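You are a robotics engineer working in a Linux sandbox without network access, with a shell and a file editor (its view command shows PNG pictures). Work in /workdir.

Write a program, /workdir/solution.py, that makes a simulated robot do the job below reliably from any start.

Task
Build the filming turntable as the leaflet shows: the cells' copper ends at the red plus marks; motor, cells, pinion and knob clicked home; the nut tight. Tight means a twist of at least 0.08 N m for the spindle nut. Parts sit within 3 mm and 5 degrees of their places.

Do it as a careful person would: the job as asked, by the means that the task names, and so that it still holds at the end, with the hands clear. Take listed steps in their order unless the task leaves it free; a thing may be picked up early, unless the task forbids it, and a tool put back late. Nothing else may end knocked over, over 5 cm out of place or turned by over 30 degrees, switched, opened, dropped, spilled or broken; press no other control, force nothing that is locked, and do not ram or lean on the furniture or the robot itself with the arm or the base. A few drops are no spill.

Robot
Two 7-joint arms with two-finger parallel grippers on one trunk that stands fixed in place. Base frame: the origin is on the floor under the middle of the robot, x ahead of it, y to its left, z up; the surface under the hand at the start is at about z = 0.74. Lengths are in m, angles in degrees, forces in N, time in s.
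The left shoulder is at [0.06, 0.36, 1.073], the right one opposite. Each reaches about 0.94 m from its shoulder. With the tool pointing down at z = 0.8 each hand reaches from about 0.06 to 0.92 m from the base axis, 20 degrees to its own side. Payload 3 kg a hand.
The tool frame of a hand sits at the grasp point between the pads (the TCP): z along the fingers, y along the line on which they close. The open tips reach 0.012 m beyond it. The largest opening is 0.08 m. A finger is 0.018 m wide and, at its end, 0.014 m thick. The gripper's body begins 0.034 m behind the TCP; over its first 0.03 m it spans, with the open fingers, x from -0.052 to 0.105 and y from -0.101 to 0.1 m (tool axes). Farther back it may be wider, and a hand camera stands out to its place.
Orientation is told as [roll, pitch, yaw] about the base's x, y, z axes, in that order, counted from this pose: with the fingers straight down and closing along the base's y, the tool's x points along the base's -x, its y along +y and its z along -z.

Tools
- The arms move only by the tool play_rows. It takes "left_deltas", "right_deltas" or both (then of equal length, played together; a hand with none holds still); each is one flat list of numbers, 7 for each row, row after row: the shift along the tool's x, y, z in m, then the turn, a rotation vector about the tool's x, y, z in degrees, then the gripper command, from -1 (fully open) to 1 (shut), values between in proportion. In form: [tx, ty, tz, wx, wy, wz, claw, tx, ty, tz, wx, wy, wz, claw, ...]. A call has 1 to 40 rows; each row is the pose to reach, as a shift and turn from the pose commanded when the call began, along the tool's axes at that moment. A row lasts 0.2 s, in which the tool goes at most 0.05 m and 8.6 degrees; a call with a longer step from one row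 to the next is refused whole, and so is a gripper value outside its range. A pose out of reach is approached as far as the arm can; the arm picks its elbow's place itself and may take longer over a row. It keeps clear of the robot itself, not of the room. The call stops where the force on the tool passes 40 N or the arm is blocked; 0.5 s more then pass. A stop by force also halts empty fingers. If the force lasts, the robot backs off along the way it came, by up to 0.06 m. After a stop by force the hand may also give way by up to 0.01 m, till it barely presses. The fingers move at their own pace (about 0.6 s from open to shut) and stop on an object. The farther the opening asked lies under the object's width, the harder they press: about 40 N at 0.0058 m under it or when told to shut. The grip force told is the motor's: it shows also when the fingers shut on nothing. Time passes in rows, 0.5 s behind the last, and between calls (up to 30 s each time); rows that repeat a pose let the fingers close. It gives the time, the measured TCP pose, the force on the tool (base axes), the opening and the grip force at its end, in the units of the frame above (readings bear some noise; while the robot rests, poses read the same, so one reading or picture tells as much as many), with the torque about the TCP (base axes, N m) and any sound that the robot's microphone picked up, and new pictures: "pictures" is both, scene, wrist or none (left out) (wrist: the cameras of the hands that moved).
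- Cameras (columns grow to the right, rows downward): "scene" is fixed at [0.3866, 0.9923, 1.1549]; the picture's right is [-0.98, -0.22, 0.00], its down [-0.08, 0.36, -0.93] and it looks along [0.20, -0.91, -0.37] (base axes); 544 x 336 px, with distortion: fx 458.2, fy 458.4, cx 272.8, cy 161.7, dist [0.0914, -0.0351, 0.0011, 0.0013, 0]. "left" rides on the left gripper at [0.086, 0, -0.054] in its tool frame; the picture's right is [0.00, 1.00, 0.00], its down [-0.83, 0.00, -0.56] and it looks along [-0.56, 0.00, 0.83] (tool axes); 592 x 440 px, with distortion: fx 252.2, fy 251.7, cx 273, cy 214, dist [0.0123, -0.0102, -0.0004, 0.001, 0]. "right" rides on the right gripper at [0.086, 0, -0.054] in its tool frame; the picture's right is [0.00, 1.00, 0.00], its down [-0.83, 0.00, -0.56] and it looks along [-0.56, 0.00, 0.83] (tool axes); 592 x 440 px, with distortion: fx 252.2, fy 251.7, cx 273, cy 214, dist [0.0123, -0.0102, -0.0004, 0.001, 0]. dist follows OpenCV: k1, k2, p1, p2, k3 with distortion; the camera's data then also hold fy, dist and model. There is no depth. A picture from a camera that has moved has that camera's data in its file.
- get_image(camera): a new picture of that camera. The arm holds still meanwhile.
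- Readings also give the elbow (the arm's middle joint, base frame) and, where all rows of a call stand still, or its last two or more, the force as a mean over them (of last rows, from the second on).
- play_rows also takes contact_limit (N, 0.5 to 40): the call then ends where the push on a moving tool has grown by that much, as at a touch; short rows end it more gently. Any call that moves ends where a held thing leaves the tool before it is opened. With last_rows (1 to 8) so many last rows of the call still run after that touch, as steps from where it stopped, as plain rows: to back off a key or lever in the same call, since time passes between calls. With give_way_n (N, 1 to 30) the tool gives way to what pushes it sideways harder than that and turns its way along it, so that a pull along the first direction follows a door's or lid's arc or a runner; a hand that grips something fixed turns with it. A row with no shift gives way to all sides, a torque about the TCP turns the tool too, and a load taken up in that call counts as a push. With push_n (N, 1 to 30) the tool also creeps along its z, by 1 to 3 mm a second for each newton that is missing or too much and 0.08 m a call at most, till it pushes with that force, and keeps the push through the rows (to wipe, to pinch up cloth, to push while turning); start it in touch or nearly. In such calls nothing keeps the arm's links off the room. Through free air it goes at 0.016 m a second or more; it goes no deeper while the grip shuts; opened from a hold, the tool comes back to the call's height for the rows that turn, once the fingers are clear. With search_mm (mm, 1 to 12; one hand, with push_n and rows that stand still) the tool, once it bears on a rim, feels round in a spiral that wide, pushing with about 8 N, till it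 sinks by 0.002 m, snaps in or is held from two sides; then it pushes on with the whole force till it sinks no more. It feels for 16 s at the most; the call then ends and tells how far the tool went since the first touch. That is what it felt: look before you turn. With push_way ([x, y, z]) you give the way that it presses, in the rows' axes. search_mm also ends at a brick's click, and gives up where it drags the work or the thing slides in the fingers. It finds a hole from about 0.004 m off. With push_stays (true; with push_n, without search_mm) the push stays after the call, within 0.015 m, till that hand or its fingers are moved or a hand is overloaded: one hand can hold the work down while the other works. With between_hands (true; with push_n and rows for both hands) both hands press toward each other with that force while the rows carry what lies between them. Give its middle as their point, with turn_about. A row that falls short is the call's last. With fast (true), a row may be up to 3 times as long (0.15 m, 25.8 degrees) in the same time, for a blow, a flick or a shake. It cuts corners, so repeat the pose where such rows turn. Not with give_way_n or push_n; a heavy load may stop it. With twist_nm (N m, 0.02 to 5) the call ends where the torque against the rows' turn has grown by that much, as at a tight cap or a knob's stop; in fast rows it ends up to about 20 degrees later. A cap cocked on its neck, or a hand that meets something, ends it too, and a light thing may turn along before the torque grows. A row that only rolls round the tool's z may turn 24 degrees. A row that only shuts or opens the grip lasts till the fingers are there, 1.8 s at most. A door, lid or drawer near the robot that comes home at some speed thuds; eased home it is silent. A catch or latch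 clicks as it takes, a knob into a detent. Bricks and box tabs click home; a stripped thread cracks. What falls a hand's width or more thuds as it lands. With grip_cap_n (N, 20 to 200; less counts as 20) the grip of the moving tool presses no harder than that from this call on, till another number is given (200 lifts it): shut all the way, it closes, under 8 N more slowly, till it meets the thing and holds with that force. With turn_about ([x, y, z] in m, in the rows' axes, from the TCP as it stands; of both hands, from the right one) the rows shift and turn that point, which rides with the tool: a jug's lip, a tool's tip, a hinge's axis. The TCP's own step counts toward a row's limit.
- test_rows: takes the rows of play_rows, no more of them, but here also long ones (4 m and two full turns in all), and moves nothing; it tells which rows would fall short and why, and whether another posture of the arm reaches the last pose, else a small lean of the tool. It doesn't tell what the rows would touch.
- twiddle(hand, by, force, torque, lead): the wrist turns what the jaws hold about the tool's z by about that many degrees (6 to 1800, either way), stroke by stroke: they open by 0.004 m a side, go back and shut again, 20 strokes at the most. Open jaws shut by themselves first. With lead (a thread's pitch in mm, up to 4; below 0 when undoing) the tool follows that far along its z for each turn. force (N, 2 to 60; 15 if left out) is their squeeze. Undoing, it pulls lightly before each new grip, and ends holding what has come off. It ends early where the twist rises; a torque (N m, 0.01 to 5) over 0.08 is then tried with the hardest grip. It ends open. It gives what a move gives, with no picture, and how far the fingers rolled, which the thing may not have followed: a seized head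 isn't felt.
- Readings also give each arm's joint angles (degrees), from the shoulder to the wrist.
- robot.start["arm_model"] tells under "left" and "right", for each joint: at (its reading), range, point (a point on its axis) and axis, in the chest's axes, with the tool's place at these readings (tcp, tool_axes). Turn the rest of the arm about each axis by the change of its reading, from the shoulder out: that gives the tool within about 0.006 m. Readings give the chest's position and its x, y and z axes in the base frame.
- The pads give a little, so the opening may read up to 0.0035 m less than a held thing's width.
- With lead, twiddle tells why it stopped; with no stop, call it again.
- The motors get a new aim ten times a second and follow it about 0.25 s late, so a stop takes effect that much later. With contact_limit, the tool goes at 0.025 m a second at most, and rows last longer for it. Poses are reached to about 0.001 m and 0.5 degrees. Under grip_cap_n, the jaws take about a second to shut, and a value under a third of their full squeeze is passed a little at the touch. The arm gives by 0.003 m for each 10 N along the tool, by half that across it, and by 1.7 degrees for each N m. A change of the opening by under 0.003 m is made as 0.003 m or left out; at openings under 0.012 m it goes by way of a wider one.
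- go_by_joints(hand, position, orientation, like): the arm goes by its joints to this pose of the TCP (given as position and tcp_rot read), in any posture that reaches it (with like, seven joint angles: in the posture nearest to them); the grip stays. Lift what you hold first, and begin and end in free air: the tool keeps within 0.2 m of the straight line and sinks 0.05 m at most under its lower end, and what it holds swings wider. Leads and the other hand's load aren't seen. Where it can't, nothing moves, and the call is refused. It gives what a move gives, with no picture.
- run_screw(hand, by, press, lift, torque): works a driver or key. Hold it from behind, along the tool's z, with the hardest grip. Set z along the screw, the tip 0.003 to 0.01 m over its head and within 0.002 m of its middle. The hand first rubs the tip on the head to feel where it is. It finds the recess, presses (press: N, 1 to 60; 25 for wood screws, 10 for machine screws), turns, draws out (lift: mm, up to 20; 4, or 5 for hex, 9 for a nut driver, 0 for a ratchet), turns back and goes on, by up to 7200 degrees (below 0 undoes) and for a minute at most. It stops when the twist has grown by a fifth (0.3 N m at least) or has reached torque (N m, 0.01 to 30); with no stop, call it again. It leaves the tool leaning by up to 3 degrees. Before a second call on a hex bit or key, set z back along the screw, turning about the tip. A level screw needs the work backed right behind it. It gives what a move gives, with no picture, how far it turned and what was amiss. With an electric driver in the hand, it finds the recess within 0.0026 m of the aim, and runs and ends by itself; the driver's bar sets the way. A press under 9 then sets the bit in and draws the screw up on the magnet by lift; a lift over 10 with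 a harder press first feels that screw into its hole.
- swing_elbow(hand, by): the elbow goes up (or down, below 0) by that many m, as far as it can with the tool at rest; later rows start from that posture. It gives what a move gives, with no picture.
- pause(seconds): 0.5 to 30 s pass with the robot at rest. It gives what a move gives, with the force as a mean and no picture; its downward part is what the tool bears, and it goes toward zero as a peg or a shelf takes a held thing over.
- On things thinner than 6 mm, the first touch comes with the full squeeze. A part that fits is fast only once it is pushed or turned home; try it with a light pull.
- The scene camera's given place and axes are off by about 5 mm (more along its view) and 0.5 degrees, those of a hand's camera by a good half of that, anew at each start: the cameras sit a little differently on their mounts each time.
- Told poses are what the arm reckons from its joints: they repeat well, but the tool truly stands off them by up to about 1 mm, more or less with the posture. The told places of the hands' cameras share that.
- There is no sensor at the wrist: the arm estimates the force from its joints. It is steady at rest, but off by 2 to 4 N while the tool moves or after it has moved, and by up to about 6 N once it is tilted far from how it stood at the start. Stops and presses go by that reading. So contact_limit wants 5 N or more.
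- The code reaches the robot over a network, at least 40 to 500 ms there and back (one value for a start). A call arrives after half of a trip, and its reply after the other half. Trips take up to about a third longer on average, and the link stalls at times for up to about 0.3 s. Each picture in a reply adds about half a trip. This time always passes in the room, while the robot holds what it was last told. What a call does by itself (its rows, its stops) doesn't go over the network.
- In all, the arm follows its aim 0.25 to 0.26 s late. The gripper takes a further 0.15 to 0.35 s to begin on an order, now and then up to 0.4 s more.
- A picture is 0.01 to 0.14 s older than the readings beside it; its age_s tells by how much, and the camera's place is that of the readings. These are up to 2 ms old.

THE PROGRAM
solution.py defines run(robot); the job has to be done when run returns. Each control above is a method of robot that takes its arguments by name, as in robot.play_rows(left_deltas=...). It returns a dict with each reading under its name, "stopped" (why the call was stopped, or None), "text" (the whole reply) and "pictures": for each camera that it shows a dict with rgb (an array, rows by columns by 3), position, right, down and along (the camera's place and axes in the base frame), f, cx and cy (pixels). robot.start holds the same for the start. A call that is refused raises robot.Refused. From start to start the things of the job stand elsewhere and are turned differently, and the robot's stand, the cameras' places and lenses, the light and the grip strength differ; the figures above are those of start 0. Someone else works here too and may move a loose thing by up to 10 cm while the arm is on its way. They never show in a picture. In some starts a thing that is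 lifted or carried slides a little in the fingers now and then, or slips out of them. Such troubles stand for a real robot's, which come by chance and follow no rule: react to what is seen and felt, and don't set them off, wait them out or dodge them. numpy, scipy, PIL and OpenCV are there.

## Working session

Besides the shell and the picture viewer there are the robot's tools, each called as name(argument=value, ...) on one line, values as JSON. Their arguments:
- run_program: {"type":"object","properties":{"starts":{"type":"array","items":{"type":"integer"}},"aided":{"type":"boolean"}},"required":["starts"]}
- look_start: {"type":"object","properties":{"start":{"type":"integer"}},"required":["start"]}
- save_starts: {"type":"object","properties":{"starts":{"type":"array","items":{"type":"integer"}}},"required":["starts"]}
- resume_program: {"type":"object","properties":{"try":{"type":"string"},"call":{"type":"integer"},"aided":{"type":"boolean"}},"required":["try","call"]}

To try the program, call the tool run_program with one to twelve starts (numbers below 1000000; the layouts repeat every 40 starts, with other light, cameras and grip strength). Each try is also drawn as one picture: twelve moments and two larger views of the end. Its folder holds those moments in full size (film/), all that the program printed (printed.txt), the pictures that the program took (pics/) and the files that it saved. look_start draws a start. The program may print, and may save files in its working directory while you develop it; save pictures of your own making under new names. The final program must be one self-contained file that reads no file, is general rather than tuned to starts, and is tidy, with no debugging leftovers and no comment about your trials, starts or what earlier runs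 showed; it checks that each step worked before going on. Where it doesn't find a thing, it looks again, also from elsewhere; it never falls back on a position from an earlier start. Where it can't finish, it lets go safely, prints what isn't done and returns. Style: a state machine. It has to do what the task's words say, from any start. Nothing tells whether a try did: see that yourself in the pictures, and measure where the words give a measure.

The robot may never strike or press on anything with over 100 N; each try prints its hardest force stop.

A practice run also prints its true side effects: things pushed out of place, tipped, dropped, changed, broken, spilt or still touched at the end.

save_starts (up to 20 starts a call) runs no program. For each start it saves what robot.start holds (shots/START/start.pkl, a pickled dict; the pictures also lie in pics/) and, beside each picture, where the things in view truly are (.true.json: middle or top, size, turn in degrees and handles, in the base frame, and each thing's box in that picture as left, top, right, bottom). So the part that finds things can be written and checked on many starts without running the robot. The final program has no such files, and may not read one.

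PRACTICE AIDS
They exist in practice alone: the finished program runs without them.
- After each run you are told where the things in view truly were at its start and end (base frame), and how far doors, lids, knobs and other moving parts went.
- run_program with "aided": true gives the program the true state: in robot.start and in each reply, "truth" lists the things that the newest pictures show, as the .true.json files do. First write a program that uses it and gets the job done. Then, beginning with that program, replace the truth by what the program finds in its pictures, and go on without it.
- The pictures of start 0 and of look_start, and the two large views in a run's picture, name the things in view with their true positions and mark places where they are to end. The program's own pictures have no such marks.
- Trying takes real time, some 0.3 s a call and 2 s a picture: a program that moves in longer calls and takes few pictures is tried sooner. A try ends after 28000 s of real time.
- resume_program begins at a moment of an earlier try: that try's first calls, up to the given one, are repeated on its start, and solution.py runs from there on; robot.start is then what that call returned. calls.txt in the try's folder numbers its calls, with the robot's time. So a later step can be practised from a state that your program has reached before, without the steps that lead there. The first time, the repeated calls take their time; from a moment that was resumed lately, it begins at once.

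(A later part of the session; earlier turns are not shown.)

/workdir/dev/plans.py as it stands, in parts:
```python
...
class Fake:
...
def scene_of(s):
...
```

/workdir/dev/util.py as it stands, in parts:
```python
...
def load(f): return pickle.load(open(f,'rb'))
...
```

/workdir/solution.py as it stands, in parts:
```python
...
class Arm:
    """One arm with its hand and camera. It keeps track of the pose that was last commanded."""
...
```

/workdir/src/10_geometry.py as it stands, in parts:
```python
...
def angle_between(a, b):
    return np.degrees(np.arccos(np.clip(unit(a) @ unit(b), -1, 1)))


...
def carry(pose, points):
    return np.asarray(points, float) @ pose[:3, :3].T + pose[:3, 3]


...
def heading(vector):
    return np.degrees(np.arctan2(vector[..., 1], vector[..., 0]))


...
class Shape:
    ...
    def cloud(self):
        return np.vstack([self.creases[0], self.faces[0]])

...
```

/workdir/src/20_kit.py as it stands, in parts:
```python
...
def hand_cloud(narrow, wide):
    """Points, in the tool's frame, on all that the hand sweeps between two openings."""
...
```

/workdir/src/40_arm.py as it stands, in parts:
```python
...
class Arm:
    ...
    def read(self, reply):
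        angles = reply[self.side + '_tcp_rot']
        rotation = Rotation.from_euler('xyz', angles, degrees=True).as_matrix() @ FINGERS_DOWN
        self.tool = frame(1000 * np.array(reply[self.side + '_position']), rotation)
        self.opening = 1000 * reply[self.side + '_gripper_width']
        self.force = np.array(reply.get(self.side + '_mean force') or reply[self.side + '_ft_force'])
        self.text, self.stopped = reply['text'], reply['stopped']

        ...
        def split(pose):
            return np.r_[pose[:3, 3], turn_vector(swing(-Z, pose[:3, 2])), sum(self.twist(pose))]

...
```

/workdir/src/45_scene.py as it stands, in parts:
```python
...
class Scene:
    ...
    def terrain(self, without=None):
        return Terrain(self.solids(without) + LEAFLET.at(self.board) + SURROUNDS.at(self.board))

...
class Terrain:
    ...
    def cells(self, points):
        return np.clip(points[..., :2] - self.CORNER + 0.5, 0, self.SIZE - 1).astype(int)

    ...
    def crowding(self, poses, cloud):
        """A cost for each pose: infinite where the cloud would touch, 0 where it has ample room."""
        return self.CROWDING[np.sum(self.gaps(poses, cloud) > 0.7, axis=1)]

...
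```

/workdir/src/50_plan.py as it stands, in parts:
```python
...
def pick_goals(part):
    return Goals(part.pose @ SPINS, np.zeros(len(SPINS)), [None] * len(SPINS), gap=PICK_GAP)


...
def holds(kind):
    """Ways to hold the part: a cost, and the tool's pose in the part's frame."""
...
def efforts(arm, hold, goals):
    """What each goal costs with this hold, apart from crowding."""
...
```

```bash
cd /workdir && cat src/40_arm.py src/45_scene.py src/50_plan.py dev/plans.py dev/layouts.py dev/vis.py
```

```text
# ---------------------------------------------------------------------------------------------
# The arms
# ---------------------------------------------------------------------------------------------

FINGERS_DOWN = np.diag([-1.0, 1.0, -1.0])
FULL_OPENING = 80.0
CAMERA_PLACE = np.array([86.0, 0, -54])
CAMERA_ALONG = np.array([-0.5625, 0, 0.8268])


def hand_rotation(yaw, pitch=0.0):
    """Fingers down; the camera looks toward the yaw, and a positive pitch raises it."""
    return turn(Z * yaw) @ turn(Y * pitch) @ FINGERS_DOWN


def looking_pose(target, distance, rotation):
    return frame(target - rotation @ (CAMERA_ALONG * distance + CAMERA_PLACE), rotation)


class Arm:
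    """One arm with its hand and camera. It keeps track of the pose that was last commanded."""

    def __init__(self, robot, side):
        self.robot, self.side = robot, side
        self.sign = 1 if side == 'left' else -1
        model = robot.start['arm_model'][side]
        self.shoulder = 1000 * (np.array(robot.start['chest position']) + model['point'][0])
        self.lens = Lens()
        self.read(robot.start)
        self.aim, self.aim_readings = self.tool, 1
        self.asked_opening = min(self.opening, FULL_OPENING)
        self.parked, self.clicks, self.failures = False, 0, []

    def read(self, reply):
        angles = reply[self.side + '_tcp_rot']
        rotation = Rotation.from_euler('xyz', angles, degrees=True).as_matrix() @ FINGERS_DOWN
        self.tool = frame(1000 * np.array(reply[self.side + '_position']), rotation)
        self.opening = 1000 * reply[self.side + '_gripper_width']
        self.force = np.array(reply.get(self.side + '_mean force') or reply[self.side + '_ft_force'])
        self.text, self.stopped = reply['text'], reply['stopped']

    def call(self, name, **arguments):
        reply = getattr(self.robot, name)(**arguments)
        self.read(reply)
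        self.parked = False
        self.clicks += 'heard' in self.text and ('snap' in self.text or 'click' in self.text)
        return reply

    def forget_aim(self):
        self.aim, self.aim_readings = self.tool, 0

    def twist(self, poses):
        """The wrist's turn from the middle of its travel, and the yaw of that middle."""
        x, z = poses[..., :3, 0], poses[..., :3, 2]
        level = x + (z - Z) * x[..., 2:] / (1 - z[..., 2:])
        middle = heading(poses[..., :3, 3] - self.shoulder) - 45 * self.sign
        return wrap(heading(-level) - middle), middle

    def effort(self, poses):
        """A cost for each pose: it grows toward the arm's limits, and near poses that went wrong."""
        span = poses[:, :3, 3] - 207 * poses[:, :3, 2] - self.shoulder
        along = np.sum(span * poses[:, :3, 2], axis=1)
        stretch = np.hypot(np.sqrt(np.sum(span * span, axis=1) - along ** 2) - 88, along)
        strain = np.max([(stretch - 560) / 148, (420 - stretch) / 130,
                         (np.abs(self.twist(poses)[0]) - 70) / 80], axis=0).clip(0)
        costs = np.where(strain < 1, 4 * strain ** 3, np.inf)
        for failed in self.failures:
            apart = np.linalg.norm((poses - failed)[:, :3] * (1, 1, 1, 0.01), axis=(1, 2))
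            costs += 4 * ramp(apart, 0.9, 0.2)
        return costs

    def path(self, poses, step, turn_step=8.0):
        """Poses, a row apart, from the aim through the given ones. Each of these lasts two rows."""
        def split(pose):
            return np.r_[pose[:3, 3], turn_vector(swing(-Z, pose[:3, 2])), sum(self.twist(pose))]

        last = split(self.aim)
        for pose in poses:
            change = split(pose) - last
            count = max(np.linalg.norm(change[:3]) / step, (np.linalg.norm(change[3:6]) + abs(change[6])) / turn_step)
            for share in np.linspace(0, 1, int(np.ceil(count)) + 1)[1:]:
                state = last + share * change
                yield frame(state[:3], turn(state[3:6]) @ hand_rotation(state[6]))
            last = last + change
            yield pose

    def play(self, poses, **options):
        """One call of rows. False if it was stopped or fell short."""
        back, rows = inverse(self.aim), []
        for pose in poses:
            relative = back @ pose
            rows += [*relative[:3, 3] / 1000, *turn_vector(relative[:3, :3]),
                     1 - 2 * self.asked_opening / FULL_OPENING]
        self.call('play_rows', **{self.side + '_deltas': [float(v) for v in rows]}, **options)
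        if self.stopped or 'out of reach' in self.text or 'push_n' in options:
            self.forget_aim()
            return not self.stopped and 'out of reach' not in self.text
        self.aim = poses[-1]
        return True

    def move(self, *poses, opening=None, step=40.0, **options):
        """Goes through the poses in straight lines. False if it didn't get there."""
        if opening is not None:
            self.asked_opening = float(np.clip(opening, 0, FULL_OPENING))
        rows = list(self.path(poses, step))
        size = 20 if abs(self.twist(poses[-1])[0] - self.twist(self.aim)[0]) > 100 else 40
        for first in range(0, len(rows), size):
            if not self.play(rows[first:first + size], **options):
                return False
        self.aim_readings += 1
        error = self.tool[:3, 3] - self.aim[:3, 3]
        if np.linalg.norm(error) > 2:
            self.aim_readings = 1
        share = 1 / min(self.aim_readings, 8)
        off = turn(share * turn_vector(self.tool[:3, :3] @ self.aim[:3, :3].T))
        self.aim = frame(self.aim[:3, 3] + share * error, off @ self.aim[:3, :3])
        return True

    def travel(self, pose, terrain, load=np.empty((0, 3)), opening=None):
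        """Goes up as far as the hand and its load need to clear everything, across, and down."""
        cloud = np.vstack([hand_cloud(0, FULL_OPENING)[::2], load])
        lift = np.clip(20 - terrain.gaps(np.array([self.aim, *self.path([pose], 12)]), cloud)[:, -1].min(), 0, 200)
        corners = [shifted(self.aim, Z * lift), shifted(pose, Z * lift)] if lift else []
        return self.move(*corners, pose, opening=opening)

    def set_opening(self, opening):
        self.asked_opening = float(np.clip(opening, 0, FULL_OPENING))
        self.play([self.aim] * 4)

    def park(self):
        if not self.parked:
            above = shifted(self.aim, Z * max(0, 900 - self.aim[2, 3]))
            self.parked = self.move(above, frame((330, 370 * self.sign, 1000), hand_rotation(0)))

    def look(self):
        picture = self.robot.get_image(camera=self.side)['pictures'][self.side]
        return View(picture, self.lens, self.tool, self.opening)


# ---------------------------------------------------------------------------------------------
# What is known of the bench
# ---------------------------------------------------------------------------------------------

@dataclass(eq=False)
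class Part:
    kind: Kind
    pose: np.ndarray


class Scene:
    """The board, the housing with what has been built into it, and the loose parts."""

    def __init__(self, board, housing):
        self.board, self.housing = board, housing
        self.loose, self.built = [], []
        self.assembly = HOUSING
        self.vain = {kind: [] for kind in LEAFLET_ORDER}        # places that proved not to hold it

    def free_seats(self, kind):
        return [seat for seat in kind.seats if not any(seat is taken for _, taken in self.built)]

    def build(self, kind, seat):
        self.built.append((kind, seat))
        self.assembly = Shape(self.assembly.solids + kind.shape.at(seat), HOUSING.spacing, HOUSING.patch)

    def fixtures(self):
        return SLAB.at(self.board) + HOLDERS.at(self.board)

    def solids(self, without=None):
        parts = [part for part in self.loose if part is not without]
        return (self.fixtures() + self.assembly.at(self.housing)
                + [solid for part in parts for solid in part.kind.shape.at(part.pose)])

    def cover(self, centre, without=None):
        """What might hide a thing at this place."""
        return Shape([solid for solid in self.solids(without)
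                      if np.linalg.norm(solid.pose[:3, 3] - centre) < np.linalg.norm(solid.half) + 60])

    def terrain(self, without=None):
        return Terrain(self.solids(without) + LEAFLET.at(self.board) + SURROUNDS.at(self.board))

    def blobs(self, kind, views, count):
        """The places where the kind's paint stands out most, apart from things that are known."""
        family = NEUTRALS if kind.paint in NEUTRALS else (kind.paint,)
        known = Shape([solid for solid in self.fixtures() + self.assembly.at(self.housing) if solid.paint in family]
                      + [solid for part in self.loose for solid in part.kind.shape.at(part.pose)]
                      + LEAFLET.at(self.board))
        plan = from_above(views, lambda view: view.paint(kind.paint).clip(0) * view.beside(known, np.eye(4)),
                          BOARD_Z + 8)
        radius = kind.shape.solids[0].radius
        plan = disc_mean(plan, radius) - disc_mean(plan, 2 * radius + 6)
        on_board = carry(inverse(self.board), np.dstack([PLAN, plan]))
        plan *= (np.abs(on_board[..., 0] + 50) < 370) & (np.abs(on_board[..., 1]) < 560)
        for place in self.vain[kind]:
            plan *= np.linalg.norm(PLAN - place[:2], axis=2) > 15
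        least = max(0.06, 0.3 * plan.max())
        return [np.array([x, y, BOARD_Z + 6]) for x, y in peaks(plan, count, kind.shape.radius + radius, least)]

    def take_stock(self, views):
        """Finds the loose parts anew: one kind after another, and the look-alikes together."""
        self.loose = []
        plain = sorted(set(LEAFLET_ORDER) - set(LOOK_ALIKES), key=lambda kind: -kind.shape.solids[0].radius)
        for group in [[kind] for kind in plain] + [LOOK_ALIKES]:
            wanted = [kind for kind in group for _ in self.free_seats(kind)]
            places = self.blobs(wanted[0], views, len(wanted)) if wanted else []
            seen = [{kind: spot_part(kind, best_views(views, place, 2), place) for kind in set(wanted)}
                    for place in places]
            kinds = max(itertools.permutations(wanted, len(seen)),
                        key=lambda kinds: sum(sightings[kind].quality for sightings, kind in zip(seen, kinds)))
            self.loose += [Part(kind, sightings[kind].pose) for sightings, kind in zip(seen, kinds)]


class Terrain:
    """The height of all things as seen from above, widened by each of the margins."""

    CORNER, SIZE = PLAN[0, 0].astype(int), (PLAN[-1, -1] - PLAN[0, 0]).astype(int)
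    MARGINS = (2, 4, 8, 14)
    CROWDING = np.array([np.inf, 2.0, 1.0, 0.3, 0.0])

    def __init__(self, solids):
        heights = np.full(self.SIZE, TABLE_Z, np.float32)
        for solid in solids:
            middle, reach = solid.pose[:2, 3], (np.abs(solid.pose[:3, :3]) @ solid.half)[:2] + 1
            (x0, y0), (x1, y1) = self.cells(middle - reach), self.cells(middle + reach)
            ground = np.mgrid[x0:x1, y0:y1].reshape(2, -1).T + self.CORNER - middle
            eye, inward = np.array([*middle, 1e6]), inverse(solid.pose)
            rays = np.column_stack([ground / 1e6, np.full(len(ground), -1.0)]) @ inward[:3, :3].T
            tops = 1e6 - solid.hit(carry(inward, eye), rays).reshape(x1 - x0, y1 - y0)
            heights[x0:x1, y0:y1] = np.maximum(heights[x0:x1, y0:y1], tops)
        self.heights, widened = heights, []
        for more in np.diff(self.MARGINS, prepend=0):
            heights = cv2.dilate(heights, cv2.getStructuringElement(cv2.MORPH_ELLIPSE, (2 * more + 1,) * 2))
            widened.append(heights)
        self.widened = np.dstack(widened)

    def cells(self, points):
        return np.clip(points[..., :2] - self.CORNER + 0.5, 0, self.SIZE - 1).astype(int)

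    def gaps(self, poses, cloud):
        """For each pose and margin, how far the cloud stays above everything."""
        points = cloud @ poses[:, :3, :3].transpose(0, 2, 1) + poses[:, None, :3, 3]
        cells = self.cells(points)
        return (points[..., 2:] - self.widened[cells[..., 0], cells[..., 1]]).min(axis=1)

    def crowding(self, poses, cloud):
        """A cost for each pose: infinite where the cloud would touch, 0 where it has ample room."""
        return self.CROWDING[np.sum(self.gaps(poses, cloud) > 0.7, axis=1)]

    def free_spots(self, radius):
        """Places on the board that have nothing within the radius."""
        flat = np.uint8(np.abs(self.heights - BOARD_Z) < 0.5)
        room = cv2.distanceTransform(flat, cv2.DIST_L2, 5)[::20, ::20]
        return np.argwhere(room > radius) * 20 + self.CORNER


# ---------------------------------------------------------------------------------------------
# Planning
# ---------------------------------------------------------------------------------------------

PICK_GAP, RELEASE_GAP = 4.0, 2.5
SPINS = np.array([level_frame(0, 0, 0, yaw) for yaw in range(0, 360, 10)])


@dataclass
class Goals:
    """Poses that would do for a part, what each costs, and the seat that each stands for."""
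    poses: np.ndarray
    costs: np.ndarray
    seats: list
    gap: float = RELEASE_GAP
    slant: float = 52
    roll: float = 20


def pick_goals(part):
    return Goals(part.pose @ SPINS, np.zeros(len(SPINS)), [None] * len(SPINS), gap=PICK_GAP)


def seat_goals(kind, scene):
    """The part in any of its free seats, best with the camera looking in over the housing."""
    flips = [np.eye(4)] + [frame(0, turn(Y * 180))] * (kind.lies and kind.reversible)
    seats, poses = zip(*((seat, scene.housing @ seat @ flip @ spin)
                         for seat in scene.free_seats(kind) for flip in flips for spin in SPINS))
    poses = np.array(poses)
    inward = (scene.housing - poses)[:, :3, 3] * (1, 1, 0)
    facing = np.sum(np.cross(poses[:, :3, 1], Z) * inward, axis=1)
    return Goals(poses, (1 - np.clip(facing / 50, -1, 1)) * 0.6, seats, slant=kind.slant, roll=6)


def rest_goals(part, terrain, arms):
    """The part set down on the board, where both arms reach it and it will come to rest well."""
    kind = part.kind
    spots = terrain.free_spots(kind.shape.radius + 8 + 14 * (kind.shape.radius < 50))
    farthest = np.max([np.linalg.norm(spots - arm.shoulder[:2], axis=1) for arm in arms], axis=0)
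    bother = 3 * ramp(farthest, 660, 860) + np.linalg.norm(spots - part.pose[:2, 3], axis=1) / 200
    chosen = []
    for k in np.argsort(bother):
        if len(chosen) < 6 and all(np.linalg.norm(spots[k] - spots[other]) > 45 for other in chosen):
            chosen.append(k)
    poses, costs = [], []
    for tilt in range(-180, 180, 10):
        standing, lying = abs(tilt), abs(abs(tilt) - 90)
        if lying > 30 and (kind.lies or standing > 40):
            continue
        cost = lying / 8 if kind.lies else min(standing / 8, 12 + lying / 8)
        attitude = frame(0, turn(Y * tilt))
        height = BOARD_Z - carry(attitude, kind.shape.cloud)[:, 2].min()
        for k in chosen:
            poses += list(frame((*spots[k], height)) @ SPINS[::2] @ attitude)
            costs += [bother[k] + cost] * len(SPINS[::2])
    poses, costs = np.reshape(poses, (-1, 4, 4)), np.array(costs)
    if kind.lies:
        outward = unit(poses[:, :2, 3] - arms[0].shoulder[:2]) @ turn(Z * 45 * arms[0].sign)[:2, :2]
        costs += 3 * np.abs(np.sum(poses[:, :2, 2] * outward, axis=1))
    return Goals(poses, costs, [None] * len(poses))


def holds(kind):
    """Ways to hold the part: a cost, and the tool's pose in the part's frame."""
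    for pitch, (rank, level) in itertools.product(range(-180, 180, 5), enumerate(kind.levels)):
        cos, sin = np.cos(np.radians(pitch)), abs(np.sin(np.radians(pitch)))
        deepest = (level - kind.floor - 9 * sin) / cos if cos > 0.6 else 7
        rotation = hand_rotation(0, pitch)
        for beyond in {min(option, deepest) for option in (7, 5.5, 4, 2)}:
            if beyond >= 3.5 * sin * sin:
                yield (0.2 * rank + 0.3 * (7 - beyond),
                       frame(Z * level - rotation[:, 2] * (FINGER_TIP - beyond), rotation))


def efforts(arm, hold, goals):
    """What each goal costs with this hold, apart from crowding."""
    tools = goals.poses @ hold
    lean = angle_between(tools[:, :3, 2], -Z)
    roll = np.abs(90 - angle_between(tools[:, :3, 1], Z))
    fits = (lean <= goals.slant) & (roll <= goals.roll)
    costs = np.full(len(tools), np.inf)
    costs[fits] = (goals.costs + lean / 15 + roll / 8)[fits] + arm.effort(tools[fits])
    return costs


def best_goal(arm, kind, hold, goals, terrain, bound=np.inf):
    """The cost and the index of the best goal for this hold, or (inf, None)."""
    costs, cloud = efforts(arm, hold, goals), hand_cloud(kind.width, kind.width + 2 * goals.gap)
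    best, order = (np.inf, None), np.argsort(costs)
    for batch in np.array_split(order, len(order) // 12 + 1):
        if not len(batch) or costs[batch[0]] >= min(bound, best[0]):
            break
        totals = costs[batch] + terrain.crowding(goals.poses[batch] @ hold, cloud)
        if totals.min() < best[0]:
            best = totals.min(), batch[totals.argmin()]
    return best


@dataclass
class Plan:
    cost: float
    arm: Arm
    grasp: np.ndarray           # the tool's pose at the pick
    hold: np.ndarray            # the tool's pose in the part's frame
    goal: np.ndarray            # the tool's pose at the end


def plan_move(part, arms, goals_for, terrain):
    """The easiest way for one of the arms to take the part to one of its goals, or None."""
    kind, picks, options, best = part.kind, pick_goals(part), [], None
    for arm in arms:
        goals = goals_for(arm)
        for cost, hold in holds(kind):
            cost += 0.5 * arm.parked
            least = efforts(arm, hold, picks).min()
            if least < np.inf:
                least += efforts(arm, hold, goals).min(initial=np.inf)
                options.append((cost + least, cost, arm, hold, goals))
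    for least, cost, arm, hold, goals in sorted(options, key=lambda option: option[0]):
        bound = best.cost if best else 30
        if least >= bound:
            break
        pick_cost, pick = best_goal(arm, kind, hold, picks, terrain, bound - cost)
        goal_cost, goal = best_goal(arm, kind, hold, goals, terrain, bound - cost - pick_cost)
        if cost + pick_cost + goal_cost < bound:
            best = Plan(cost + pick_cost + goal_cost, arm, picks.poses[pick] @ hold, hold, goals.poses[goal] @ hold)
    return best


def viewpoints(arm, target, distance, terrain, cover):
    """Two poses from which the arm's camera sees the target from different sides, and their cost."""
    outward = heading(target - arm.shoulder)
    options = list(itertools.product((0, 40, 90), (0, 15, 30), range(0, 360, 20)))
    poses = np.array([looking_pose(target, distance + farther,
                                   turn(turn(Z * outward) @ Y * -lean) @ hand_rotation(outward + yaw))
                      for farther, lean, yaw in options])
    eyes = poses[:, :3, :3] @ CAMERA_PLACE + poses[:, :3, 3]
    around = target + lattice(8, 8, 8, 0) + Z * 4
    costs = arm.effort(poses) + np.array(options) @ (1 / 40, 1 / 15, 0)
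    costs += np.where(terrain.gaps(poses, hand_cloud(FULL_OPENING, FULL_OPENING))[:, -1] > 15, 0, np.inf)
    costs += 4 * ramp(angle_between(eyes - target, Z), 45, 70)
    costs += [5 * cover.hides(eye, around).mean() if cost < np.inf else 0 for eye, cost in zip(eyes, costs)]
    sights = unit(eyes - target)
    turning = angle_between(poses[:, :3, 0], arm.aim[:3, 0]) / 150
    pairs = (costs + turning)[:, None] + costs + 6 * ramp(sights @ sights.T, 0.76, 0.95) - sights @ sights.T
    first, second = np.unravel_index(pairs.argmin(), pairs.shape)
    return pairs.min(), poses[first], poses[second]


exec(open('/workdir/dev/vis.py').read())
from layouts import layout
class Fake:
    def __init__(s,st): s.start=st
def scene_of(s):
    T=layout(s); H=[t for t in T if 'housing' in t['name']][0]['centre']; H=frame((H[0]*1000+18,H[1]*1000,748))
    sc=Scene(shifted(H,X*30),H)
    for t in T:
        for k in LEAFLET_ORDER:
            if t['name'].endswith(k.name):
                c=np.array(t['centre'])*1000
                if k.lies: ax=turn(Z*t['yaw'])@X
                else:
                    b=c-sc.board[:3,3]; out=-X if b[0]<-150 else Y*np.sign(b[1])
                    ax=turn(np.cross(Z,out)*t['tilt'])@Z
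                sc.loose.append(Part(k,axis_frame(c,ax)))
    return sc
for s in map(int,sys.argv[1:]) if len(sys.argv)>1 else range(40):
    st=pickle.load(open(f'/workdir/shots/{s}/start.pkl','rb')); arms=[Arm(Fake(st),x) for x in ('left','right')]
    sc=scene_of(s); row=[]; t0=time.time()
    for k in LEAFLET_ORDER:
        for part in [p for p in sc.loose if p.kind is k]:
            ter=sc.terrain(part); G=seat_goals(k,sc); p=plan_move(part,arms,lambda a:G,ter); txt=''
            if p is None or p.cost>9:
                q=plan_move(part,arms,lambda a:rest_goals(part,ter,[a]+[b for b in arms if b is not a]),ter)
                txt='(%s>%s)'%('%.0f'%p.cost if p else '-',q.arm.side[0]+'%.0f'%q.cost if q else 'NONE')
                if q:
                    P=q.goal@inverse(q.hold); part.pose=axis_frame(np.r_[P[:2,3],748+(k.shape.solids[0].radius if k.lies else -k.shape.cloud[:,2].min())],P[:3,2]*(1,1,0) if k.lies else Z)
                    p=plan_move(part,arms,lambda a:G,ter)
            row.append(k.name[:3]+txt+(':%s%.1f'%(p.arm.side[0],p.cost) if p else ':FAIL'))
            if p:
                for a in arms: a.parked=a is not p.arm
            P=(p.goal@inverse(p.hold))[:3,3] if p else np.zeros(3)
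            sc.build(k,min(sc.free_seats(k),key=lambda q:np.linalg.norm((sc.housing@q)[:3,3]-P))); sc.loose.remove(part)
    print(s,sc.housing[:2,3].round(),' '.join(row),'%.0fs'%(time.time()-t0),flush=True)
import json,glob,numpy as np
def layout(s):
    T=[]
    for f in sorted(glob.glob(f'/workdir/shots/{s}/**/*.true.json',recursive=True)):
        d=json.load(open(f)); d=d if isinstance(d,list) else d.get('things',d)
        for t in d:
            if not any(t['name']==o['name'] and np.allclose(t['centre'],o['centre'],atol=0.002) for o in T): T.append(t)
    return T
import sys,glob,pickle,time; sys.path.insert(0,'/workdir/dev')
exec(''.join(open(f).read() for f in sorted(glob.glob('/workdir/src/*.py'))))
from util import grid
np.set_printoptions(precision=2,suppress=True,linewidth=200)
RUNS=sorted(glob.glob('/workdir/runs/*/data.pkl'))
KIND={k.name:k for k in LEAFLET_ORDER}; SH={n:k.shape for n,k in KIND.items()}
def loadrun(f,cal=False):
    d=pickle.load(open(f,'rb')); L={'left':Lens(),'right':Lens()}
    if cal:
        for s,(e,w) in pickle.load(open(f.replace('data.pkl','cal.pkl'),'rb'))['lens'].items(): L[s].error,L[s].white=e,w
    for x in d: x['view']=View(x['picture'],L[x['side']],x['tool'],x['opening']); del x['picture']
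    return d,L
def truth(d,name):
    for x in d:
        for t in x['truth']:
            if name in t['name']: return np.array(t['centre'])*1000,t
def overlay(view,things,centre=None,half=None,size=300,mask=False):
    if centre is None: c=np.array([view.size[0]/2,view.size[1]/2]); half=view.size[0]/2
    else: c=view.pixels(np.array(centre)); half=half*view.focal[0]/carry(inverse(view.pose),centre)[2]
    k=size/(2*half); h=size if centre is not None else int(size*view.size[1]/view.size[0])
    M=np.array([[-k,0,size/2+k*c[0]],[0,-k,h/2+k*c[1]]])
    img=view.image*(0.6+0.4*view.clear[...,None]) if mask else view.image
    im=cv2.warpAffine(img,M,(size,h),flags=cv2.INTER_CUBIC)
    im=(im*min(2.0,235/max(np.percentile(im,99),1))).clip(0,255).astype(np.uint8)
    for shape,pose in things:
        p,_=shape.edges(carry(inverse(pose),view.eye))
        for q in view.pixels(carry(pose,p))@M[:,:2].T+M[:,2]:
            if abs(q).max()<5000: cv2.circle(im,(int(q[0]*16),int(q[1]*16)),10,(255,255,0),-1,cv2.LINE_AA,4)
    return im
```

View /workdir/start0/pics/000_scene.png

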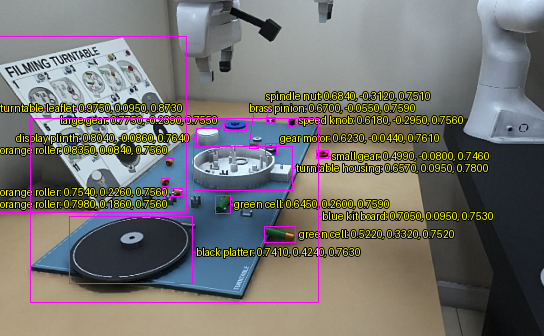

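```bash
cd /workdir && cat dev/util.py dev/exp.py dev/collect.py dev/build.sh dev/pr.sh; ls runs; python3 dev/plans.py 0 1 2
```

```text
import numpy as np, cv2, pickle, glob, json
from PIL import Image
def load(f): return pickle.load(open(f,'rb'))
def Kof(p): return np.array([[p['f'],0,p['cx']],[0,p.get('fy',p['f']),p['cy']],[0,0,1.]])
def proj(p,X):
    X=np.asarray(X,float); sh=X.shape[:-1]
    Rm=np.array([p['right'],p['down'],p['along']])
    c=(X.reshape(-1,3)-p['position'])@Rm.T
    x=c[:,0]/c[:,2]; y=c[:,1]/c[:,2]; k1,k2,p1,p2,k3=p['dist']; r2=x*x+y*y
    f=1+k1*r2+k2*r2*r2+k3*r2**3
    xd=x*f+2*p1*x*y+p2*(r2+2*x*x); yd=y*f+p1*(r2+2*y*y)+2*p2*x*y
    return np.stack([p['f']*xd+p['cx'],p['fy']*yd+p['cy']],-1).reshape(sh+(2,))
def ray(p,uv):
    n=cv2.undistortPoints(np.array(uv,float).reshape(-1,1,2),Kof(p),np.array(p['dist'],float)).reshape(-1,2)
    d=n[:,:1]*p['right']+n[:,1:]*p['down']+p['along']
    return d/np.linalg.norm(d,axis=1,keepdims=True)
def plane(p,o,ex,ey,w,h,res,interp=cv2.INTER_CUBIC):
    u,v=np.meshgrid((np.arange(w)-w/2+.5)*res,(np.arange(h)-h/2+.5)*res)
    X=np.array(o)+u[...,None]*np.array(ex)+v[...,None]*np.array(ey)
    q=proj(p,X).astype(np.float32)
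    return cv2.remap(p['rgb'],q[...,0],q[...,1],interp)
def top(p,o,half,res=0.0002):
    n=int(2*half/res)
    return plane(p,o,[0,-1,0],[-1,0,0],n,n,res)
def grid(ims,nc,f):
    h=max(i.shape[0] for i in ims); w=max(i.shape[1] for i in ims); nr=-(-len(ims)//nc)
    W=np.zeros((nr*h,nc*w,3),np.uint8)
    for k,i in enumerate(ims): W[k//nc*h:k//nc*h+i.shape[0],k%nc*w:k%nc*w+i.shape[1]]=i
    Image.fromarray(W).save(f)
def zoom(im,s): return cv2.resize(im,None,fx=s,fy=s,interpolation=cv2.INTER_CUBIC)
def loadpng(f):
    p=json.load(open(f[:-4]+'.json'))
    for k in ('position','right','down','along','dist'): p[k]=np.array(p[k],float)
    p['rgb']=np.array(Image.open(f).convert('RGB')); return p

import pickle
np.set_printoptions(precision=1,suppress=True,linewidth=200)
class Lab:
    def __init__(s,robot,H):
        s.robot=robot; s.L=Arm(robot,'left'); s.R=Arm(robot,'right'); s.H=np.array([*H,748.0]); s.n=0
    def truth(s,arm=None,name=None,near=None):
        r=s.robot.get_image(camera=arm.side if arm else 'scene')
        s.T=r['truth']
        if arm:
            s.n+=1; pickle.dump(dict(picture=r['pictures'][arm.side],tool=arm.tool,opening=arm.opening,truth=r['truth'],side=arm.side),open(f'v{s.n:02d}.pkl','wb'))
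        if name:
            c=[t for t in s.T if name in t['name']]
            if not c: return None
            if near is not None: c.sort(key=lambda t:np.linalg.norm(np.array(t['centre'])*1000-near))
            return np.array(c[0]['centre'])*1000,c[0]
    def tell(s,arm,name,near=None):
        r=s.truth(arm,name,near)
        print('   truth',name,None if r is None else (r[0]-s.H,'tilt',r[1]['tilt'],'yaw',r[1]['yaw']),[ (np.array(t['centre'])*1000-s.H+[18,0,0],t['yaw'],t['tilt']) for t in s.T if 'housing' in t['name']])
    def say(s,arm,lab):
        extra=[l[:34] if l.startswith('stopped in row') and 'changed by as much' in l else l for l in arm.text.split('\n') if not l.startswith(('left joints','right joints','left_','right_','chest','time_s','pictures','truth','stops so far'))]
        print(lab,arm.tool[:3,3]-s.H,'F',arm.force,'w %.1f'%arm.opening,*extra)
    def pick(s,arm,name,guess,yaw,dz,width,opening=None,pitch=0,cap=200):
        c=np.array(guess,float)
        for i in range(4):
            R=hand_rotation(yaw,pitch)
            arm.travel(frame(c+Z*(dz+40),R),opening=opening or width+16)
            r=s.truth(arm,name,c) or s.truth(None,name,c)
            moved=np.linalg.norm(r[0]-c); c=r[0]
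            if moved<3: break
        arm.move(frame(c+Z*(dz+15),R)); arm.move(frame(c+Z*dz,R),step=4,contact_limit=8)
        arm.asked_opening=0; arm.play([arm.aim]*2,grip_cap_n=cap); arm.play([arm.aim]*4)
        s.say(arm,'grip '+name)
        arm.move(shifted(arm.aim,Z*40),step=10)
        r=s.truth(arm,name,c+Z*40)
        off=inverse(arm.tool)@np.r_[r[0],1]
        print('   in hand',off[:3],r[1]['tilt'],'w',arm.opening)
        return off[:3]
    def press(s,a,name,forces,near=None,**kw):
        for n in forces:
            a.play([a.aim]*6,push_n=n,**kw); s.say(a,f'push {n}')
            if 'heard' in a.text: break
        s.tell(a,name,near)
    def leave(s,a,opening,name,near=None):
        a.set_opening(opening); s.say(a,'open')
        a.move(shifted(a.aim,Z*50),step=10); s.say(a,'up'); s.tell(a,name,near)
    def search(s,a,name,part,off,R,above,n,mm=3,near=None):
        seat=part-R@off
        a.travel(frame(seat+Z*(above+4),R),height=s.H[2]+110)
        a.move(frame(seat-Z*1,R),step=1,contact_limit=6); s.say(a,f'down z {a.tool[2,3]-seat[2]:.1f}')
        t=a.robot.pause(seconds=0.5)['time_s']
        r=a.call('play_rows',**{a.side+'_deltas':[0,0,0,0,0,0,1]*4},push_n=n,search_mm=mm,push_way=[float(v) for v in R.T@-Z]); a.forget_aim()
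        s.say(a,f'search z {a.tool[2,3]-seat[2]:.1f} t {r["time_s"]-t:.1f}')
        s.tell(a,name,near)
    def housing(s,arm=None):
        c,t=s.truth(arm,'housing'); yaw=t['yaw']+90
        s.P=level_frame(c[0],c[1],748,yaw)@frame(X*18); s.yaw=yaw; s.H=s.P[:3,3]; return s.P
    def lower(s,a,name,part,off,R,above,near=None,height=110):
        seat=part-R@off
        a.travel(frame(seat+Z*(above+4),R),height=s.H[2]+height)
        a.move(frame(seat-Z*2,R),step=1,contact_limit=6); s.say(a,f'down z {a.tool[2,3]-seat[2]:.1f}')
        s.tell(a,name,near)
        return a.tool[2,3]-seat[2]

import pickle
NAMES={'gear motor':'motor','green cell':'cell','brass pinion':'pinion','small gear':'small gear','large gear':'large gear','orange roller':'roller','speed knob':'knob','black platter':'platter','spindle nut':'nut','display plinth':'plinth'}
def run(robot):
    arms={s:Arm(robot,s) for s in ('left','right')}
    data=[]; truth={}
    def shot(arm,tag):
        r=robot.get_image(camera=arm.side)
        data.append(dict(tag=tag,side=arm.side,picture=r['pictures'][arm.side],tool=arm.tool,opening=arm.opening,truth=r['truth']))
        return r['truth']
    seen=list(robot.start['truth'])
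    for side,other in (('right','left'),('left','right')):
        arm=arms[side]; arms[other].park()
        for x,y in ((480,280),(720,280),(700,0) if side=='right' else (480,0)):
            if not arm.move(frame((x,y*arm.sign,1010),hand_rotation(0,12))): print('short survey',x,y,arm.text[-300:])
            seen=shot(arm,'survey')+seen
        H=np.array([t for t in seen if 'housing' in t['name']][0]['centre'])*1000+[18,0,-20]
        az=heading(H-arm.shoulder)
        for yaw,pitch,d in ((-40,0,190),(20,0,230),(80,20,200),(150,0,190)):
            if not arm.move(looking_pose(H,d,az-arm.sign*yaw,pitch)): print('short',side,yaw,arm.strain(looking_pose(H,d,az-arm.sign*yaw,pitch)))
            shot(arm,'housing')
        want=['gear motor','brass pinion','small gear','large gear','speed knob','spindle nut','display plinth'] if side=='right' else ['green cell','orange roller','black platter']
        for n in want:
            done=[]
            for t in seen:
                c=np.array(t['centre'])*1000
                if t['name']!=n or any(np.linalg.norm(c-o)<15 for o in done) or len(done)>={'green cell':2,'orange roller':2}.get(n,1): continue
                done.append(c); az=heading(c-arm.shoulder)
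                for k,dy in enumerate((-40,40)):
                    d=200 if 'platter' in n else 160 if 'plinth' in n else 140
                    for pitch,dd in ((0,0),(-10,15),(-20,40),(-25,90),(-28,150)):
                        p=looking_pose(c,d+dd,az+dy,pitch)
                        if arm.strain(p)<1: break
                    ok=arm.travel(p,height=850) if k==0 else arm.move(p)
                    if not ok: print('short',n,arm.strain(p),arm.stopped)
                    shot(arm,(NAMES[n],c))
    pickle.dump(data,open('data.pkl','wb'))
#!/bin/bash
cd /workdir; cat src/*.py "$@" > solution.py; python3 -c "import ast;ast.parse(open('solution.py').read())"
#!/bin/bash
# print the newest run's output without the boilerplate
d=${1:-$(ls -d /workdir/runs/* | tail -1)}
sed -E "s/stopped in row ([0-9]+) \((left|right) hand\): the force on the tool changed by as much as was asked; the commanded pose now lies on the row's line, as far along as the tool got/TOUCH\1/g; s/(left|right) joints allow a turn about the tool's z of: \[[^]]*\]//g; s/array//g" $d/printed.txt
002_start1
004_start0
005_start5
006_start5
007_start5
008_start5
009_start5
010_start5
011_start0
011_start7
012_start8
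013_start8
014_start8
015_start8
016_start8
017_start8
018_start12
018_start14
018_start31
018_start39
0 [675.  95.] mot:r2.5 cel:l6.1 cel:l5.0 pin:r3.7 sma:l3.7 lar:r5.1 rol(->NONE):FAIL rol(->NONE):FAIL rol:l6.6 kno:r0.9 pla:l1.7 nut(11>r6):l1.4 pli:r4.9 4s
1 [675.  95.] mot:r2.5 cel(->NONE):FAIL cel:l5.5 pin:r3.7 sma:l4.1 lar:r4.7 rol:l2.8 rol(->NONE):FAIL rol(11>l8):l4.3 kno:r0.9 pla:l3.7 nut:r4.0 pli:r3.4 6s
2 [675.  -5.] mot:r1.7 cel:l5.6 cel:l5.6 pin:r2.8 sma:r3.6 lar:r3.5 rol(->NONE):FAIL rol(9>r9):l3.6 rol(->NONE):FAIL kno:r0.8 pla:l2.5 nut:r2.2 pli:r1.6 4s
```

```bash
cd /workdir && cat > dev/why.py <<'EOF'
src=open('/workdir/dev/plans.py').read().split('for s in map')[0]; exec(src)
for s in map(int,sys.argv[1:]):
    st=pickle.load(open(f'/workdir/shots/{s}/start.pkl','rb')); arms=[Arm(Fake(st),x) for x in ('left','right')]
    sc=scene_of(s)
    for part in sc.loose:
        k=part.kind
        if not k.lies: continue
        ter=sc.terrain(part); picks=pick_goals(part); cloud=hand_cloud(k.width,k.width+2*picks.gap); out=[]
        for arm in arms:
            best=(-99,); n=0; bc=np.inf
            for cost,hold in holds(k):
                c=efforts(arm,hold,picks); ok=np.flatnonzero(c<np.inf); n+=len(ok)
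                for i in ok:
                    P=picks.poses[i]@hold; pts=carry(P,cloud); ce=ter.cells(pts); g=pts[:,2]-ter.widened[ce[:,0],ce[:,1],0]
                    if g.min()>0.7: bc=min(bc,cost+c[i]+ter.crowding(P[None],cloud)[0])
                    if g.min()>best[0]: best=(round(g.min(),1),cloud[g.argmin()].round(),(pts[g.argmin()]-sc.board[:3,3]).round(),round(angle_between(P[:3,2],-Z)))
            out.append((arm.side[0],n,round(bc,1),best))
        print(s,k.name,part.pose[:3,3],(part.pose[:3,3]-sc.board[:3,3]),'yaw %.0f'%heading(part.pose[:3,2]),*out,sep=' ')
EOF
python3 dev/why.py 0 1 2
```

```text
0 roller [835.  84. 756.] [130. -11.   8.] yaw -89 ('l', 83, inf, (np.float64(-14.7), array([ 17., 101., -32.]), array([222.,  11.,  63.]), 11)) ('r', 0, inf, (-99,))
0 roller [754. 226. 756.] [ 49. 131.   8.] yaw -141 ('l', 490, inf, (np.float64(-5.4), array([  9., -25.,  12.]), array([ 41., 156.,  13.]), 21)) ('r', 0, inf, (-99,))
0 roller [798. 186. 756.] [93. 91.  8.] yaw 147 ('l', 195, np.float64(2.0), (np.float64(4.2), array([-7., 12., 12.]), array([106.,  97.,   4.]), 0)) ('r', 0, inf, (-99,))
0 cell [522. 332. 752.] [-183.  237.    4.] yaw -176 ('l', 3175, np.float64(0.6), (np.float64(8.0), array([-7., 11., 12.]), array([-189.,  225.,    0.]), 0)) ('r', 796, np.float64(6.0), (np.float64(4.6), array([-9., 13., 12.]), array([-192.,  223.,   -3.]), 25))
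0 cell [645. 260. 759.] [-60. 165.  11.] yaw -90 ('l', 3061, np.float64(1.0), (np.float64(7.2), array([-7., 11., 12.]), array([-49., 158.,   7.]), 0)) ('r', 302, inf, (np.float64(-2.5), array([ 7., 26., 12.]), array([-82., 156.,  -3.]), 22))
1 roller [715. 291. 756.] [ 10. 196.   8.] yaw -104 ('l', 638, np.float64(0.3), (np.float64(4.2), array([-7., 12., 12.]), array([ 20., 186.,   4.]), 0)) ('r', 0, inf, (-99,))
1 roller [805. 282. 756.] [100. 187.   8.] yaw -52 ('l', 194, inf, (np.float64(-8.8), array([ 17., 101., -32.]), array([165., 275.,   3.]), 28)) ('r', 0, inf, (-99,))
1 roller [821.  54. 756.] [116. -41.   8.] yaw -176 ('l', 244, np.float64(4.7), (np.float64(2.0), array([-9., 14., 12.]), array([109., -55.,   2.]), 15)) ('r', 116, inf, (np.float64(-7.2), array([-9., 25., 12.]), array([111., -62.,  -7.]), 32))
1 cell [589. 228. 755.] [-116.  133.    7.] yaw 2 ('l', 3190, inf, (np.float64(-4.6), array([-9., 24., 12.]), array([-126.,  111.,   -5.]), 46)) ('r', 1496, inf, (np.float64(-4.6), array([-9., 24., 12.]), array([-126.,  111.,   -5.]), 46))
1 cell [645. 260. 759.] [-60. 165.  11.] yaw -90 ('l', 3061, np.float64(1.0), (np.float64(7.2), array([-7., 11., 12.]), array([-49., 158.,   7.]), 0)) ('r', 304, inf, (np.float64(-2.5), array([ 7., 26., 12.]), array([-82., 156.,  -3.]), 22))
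2 roller [783. 145. 756.] [ 78. 150.   8.] yaw -55 ('l', 188, inf, (np.float64(-12.8), array([ 0., 11., 12.]), array([ 88., 156.,   6.]), 14)) ('r', 0, inf, (-99,))
2 roller [831. -71. 756.] [126. -66.   8.] yaw 34 ('l', 0, inf, (-99,)) ('r', 202, np.float64(5.7), (np.float64(2.0), array([-9., 14., 12.]), array([127., -82.,   2.]), 15))
2 roller [826.  68. 756.] [121.  73.   8.] yaw -124 ('l', 148, inf, (np.float64(-0.4), array([-7., 26., 12.]), array([104.,  93.,  -1.]), 10)) ('r', 30, inf, (np.float64(-37.9), array([111.,   6., -44.]), array([ 51., -27.,  -4.]), 36))
2 cell [563. 178. 755.] [-142.  183.    7.] yaw -32 ('l', 2854, np.float64(0.8), (np.float64(3.2), array([-7., 11., 12.]), array([-130.,  189.,    3.]), 0)) ('r', 2342, np.float64(1.9), (np.float64(3.2), array([-7., 11., 12.]), array([-130.,  189.,    3.]), 0))
2 cell [645. 160. 759.] [-60. 165.  11.] yaw -90 ('l', 1836, np.float64(1.0), (np.float64(7.2), array([-7., 11., 12.]), array([-49., 158.,   7.]), 0)) ('r', 805, np.float64(3.7), (np.float64(7.2), array([-7., 11., 12.]), array([-71., 172.,   7.]), 0))
```

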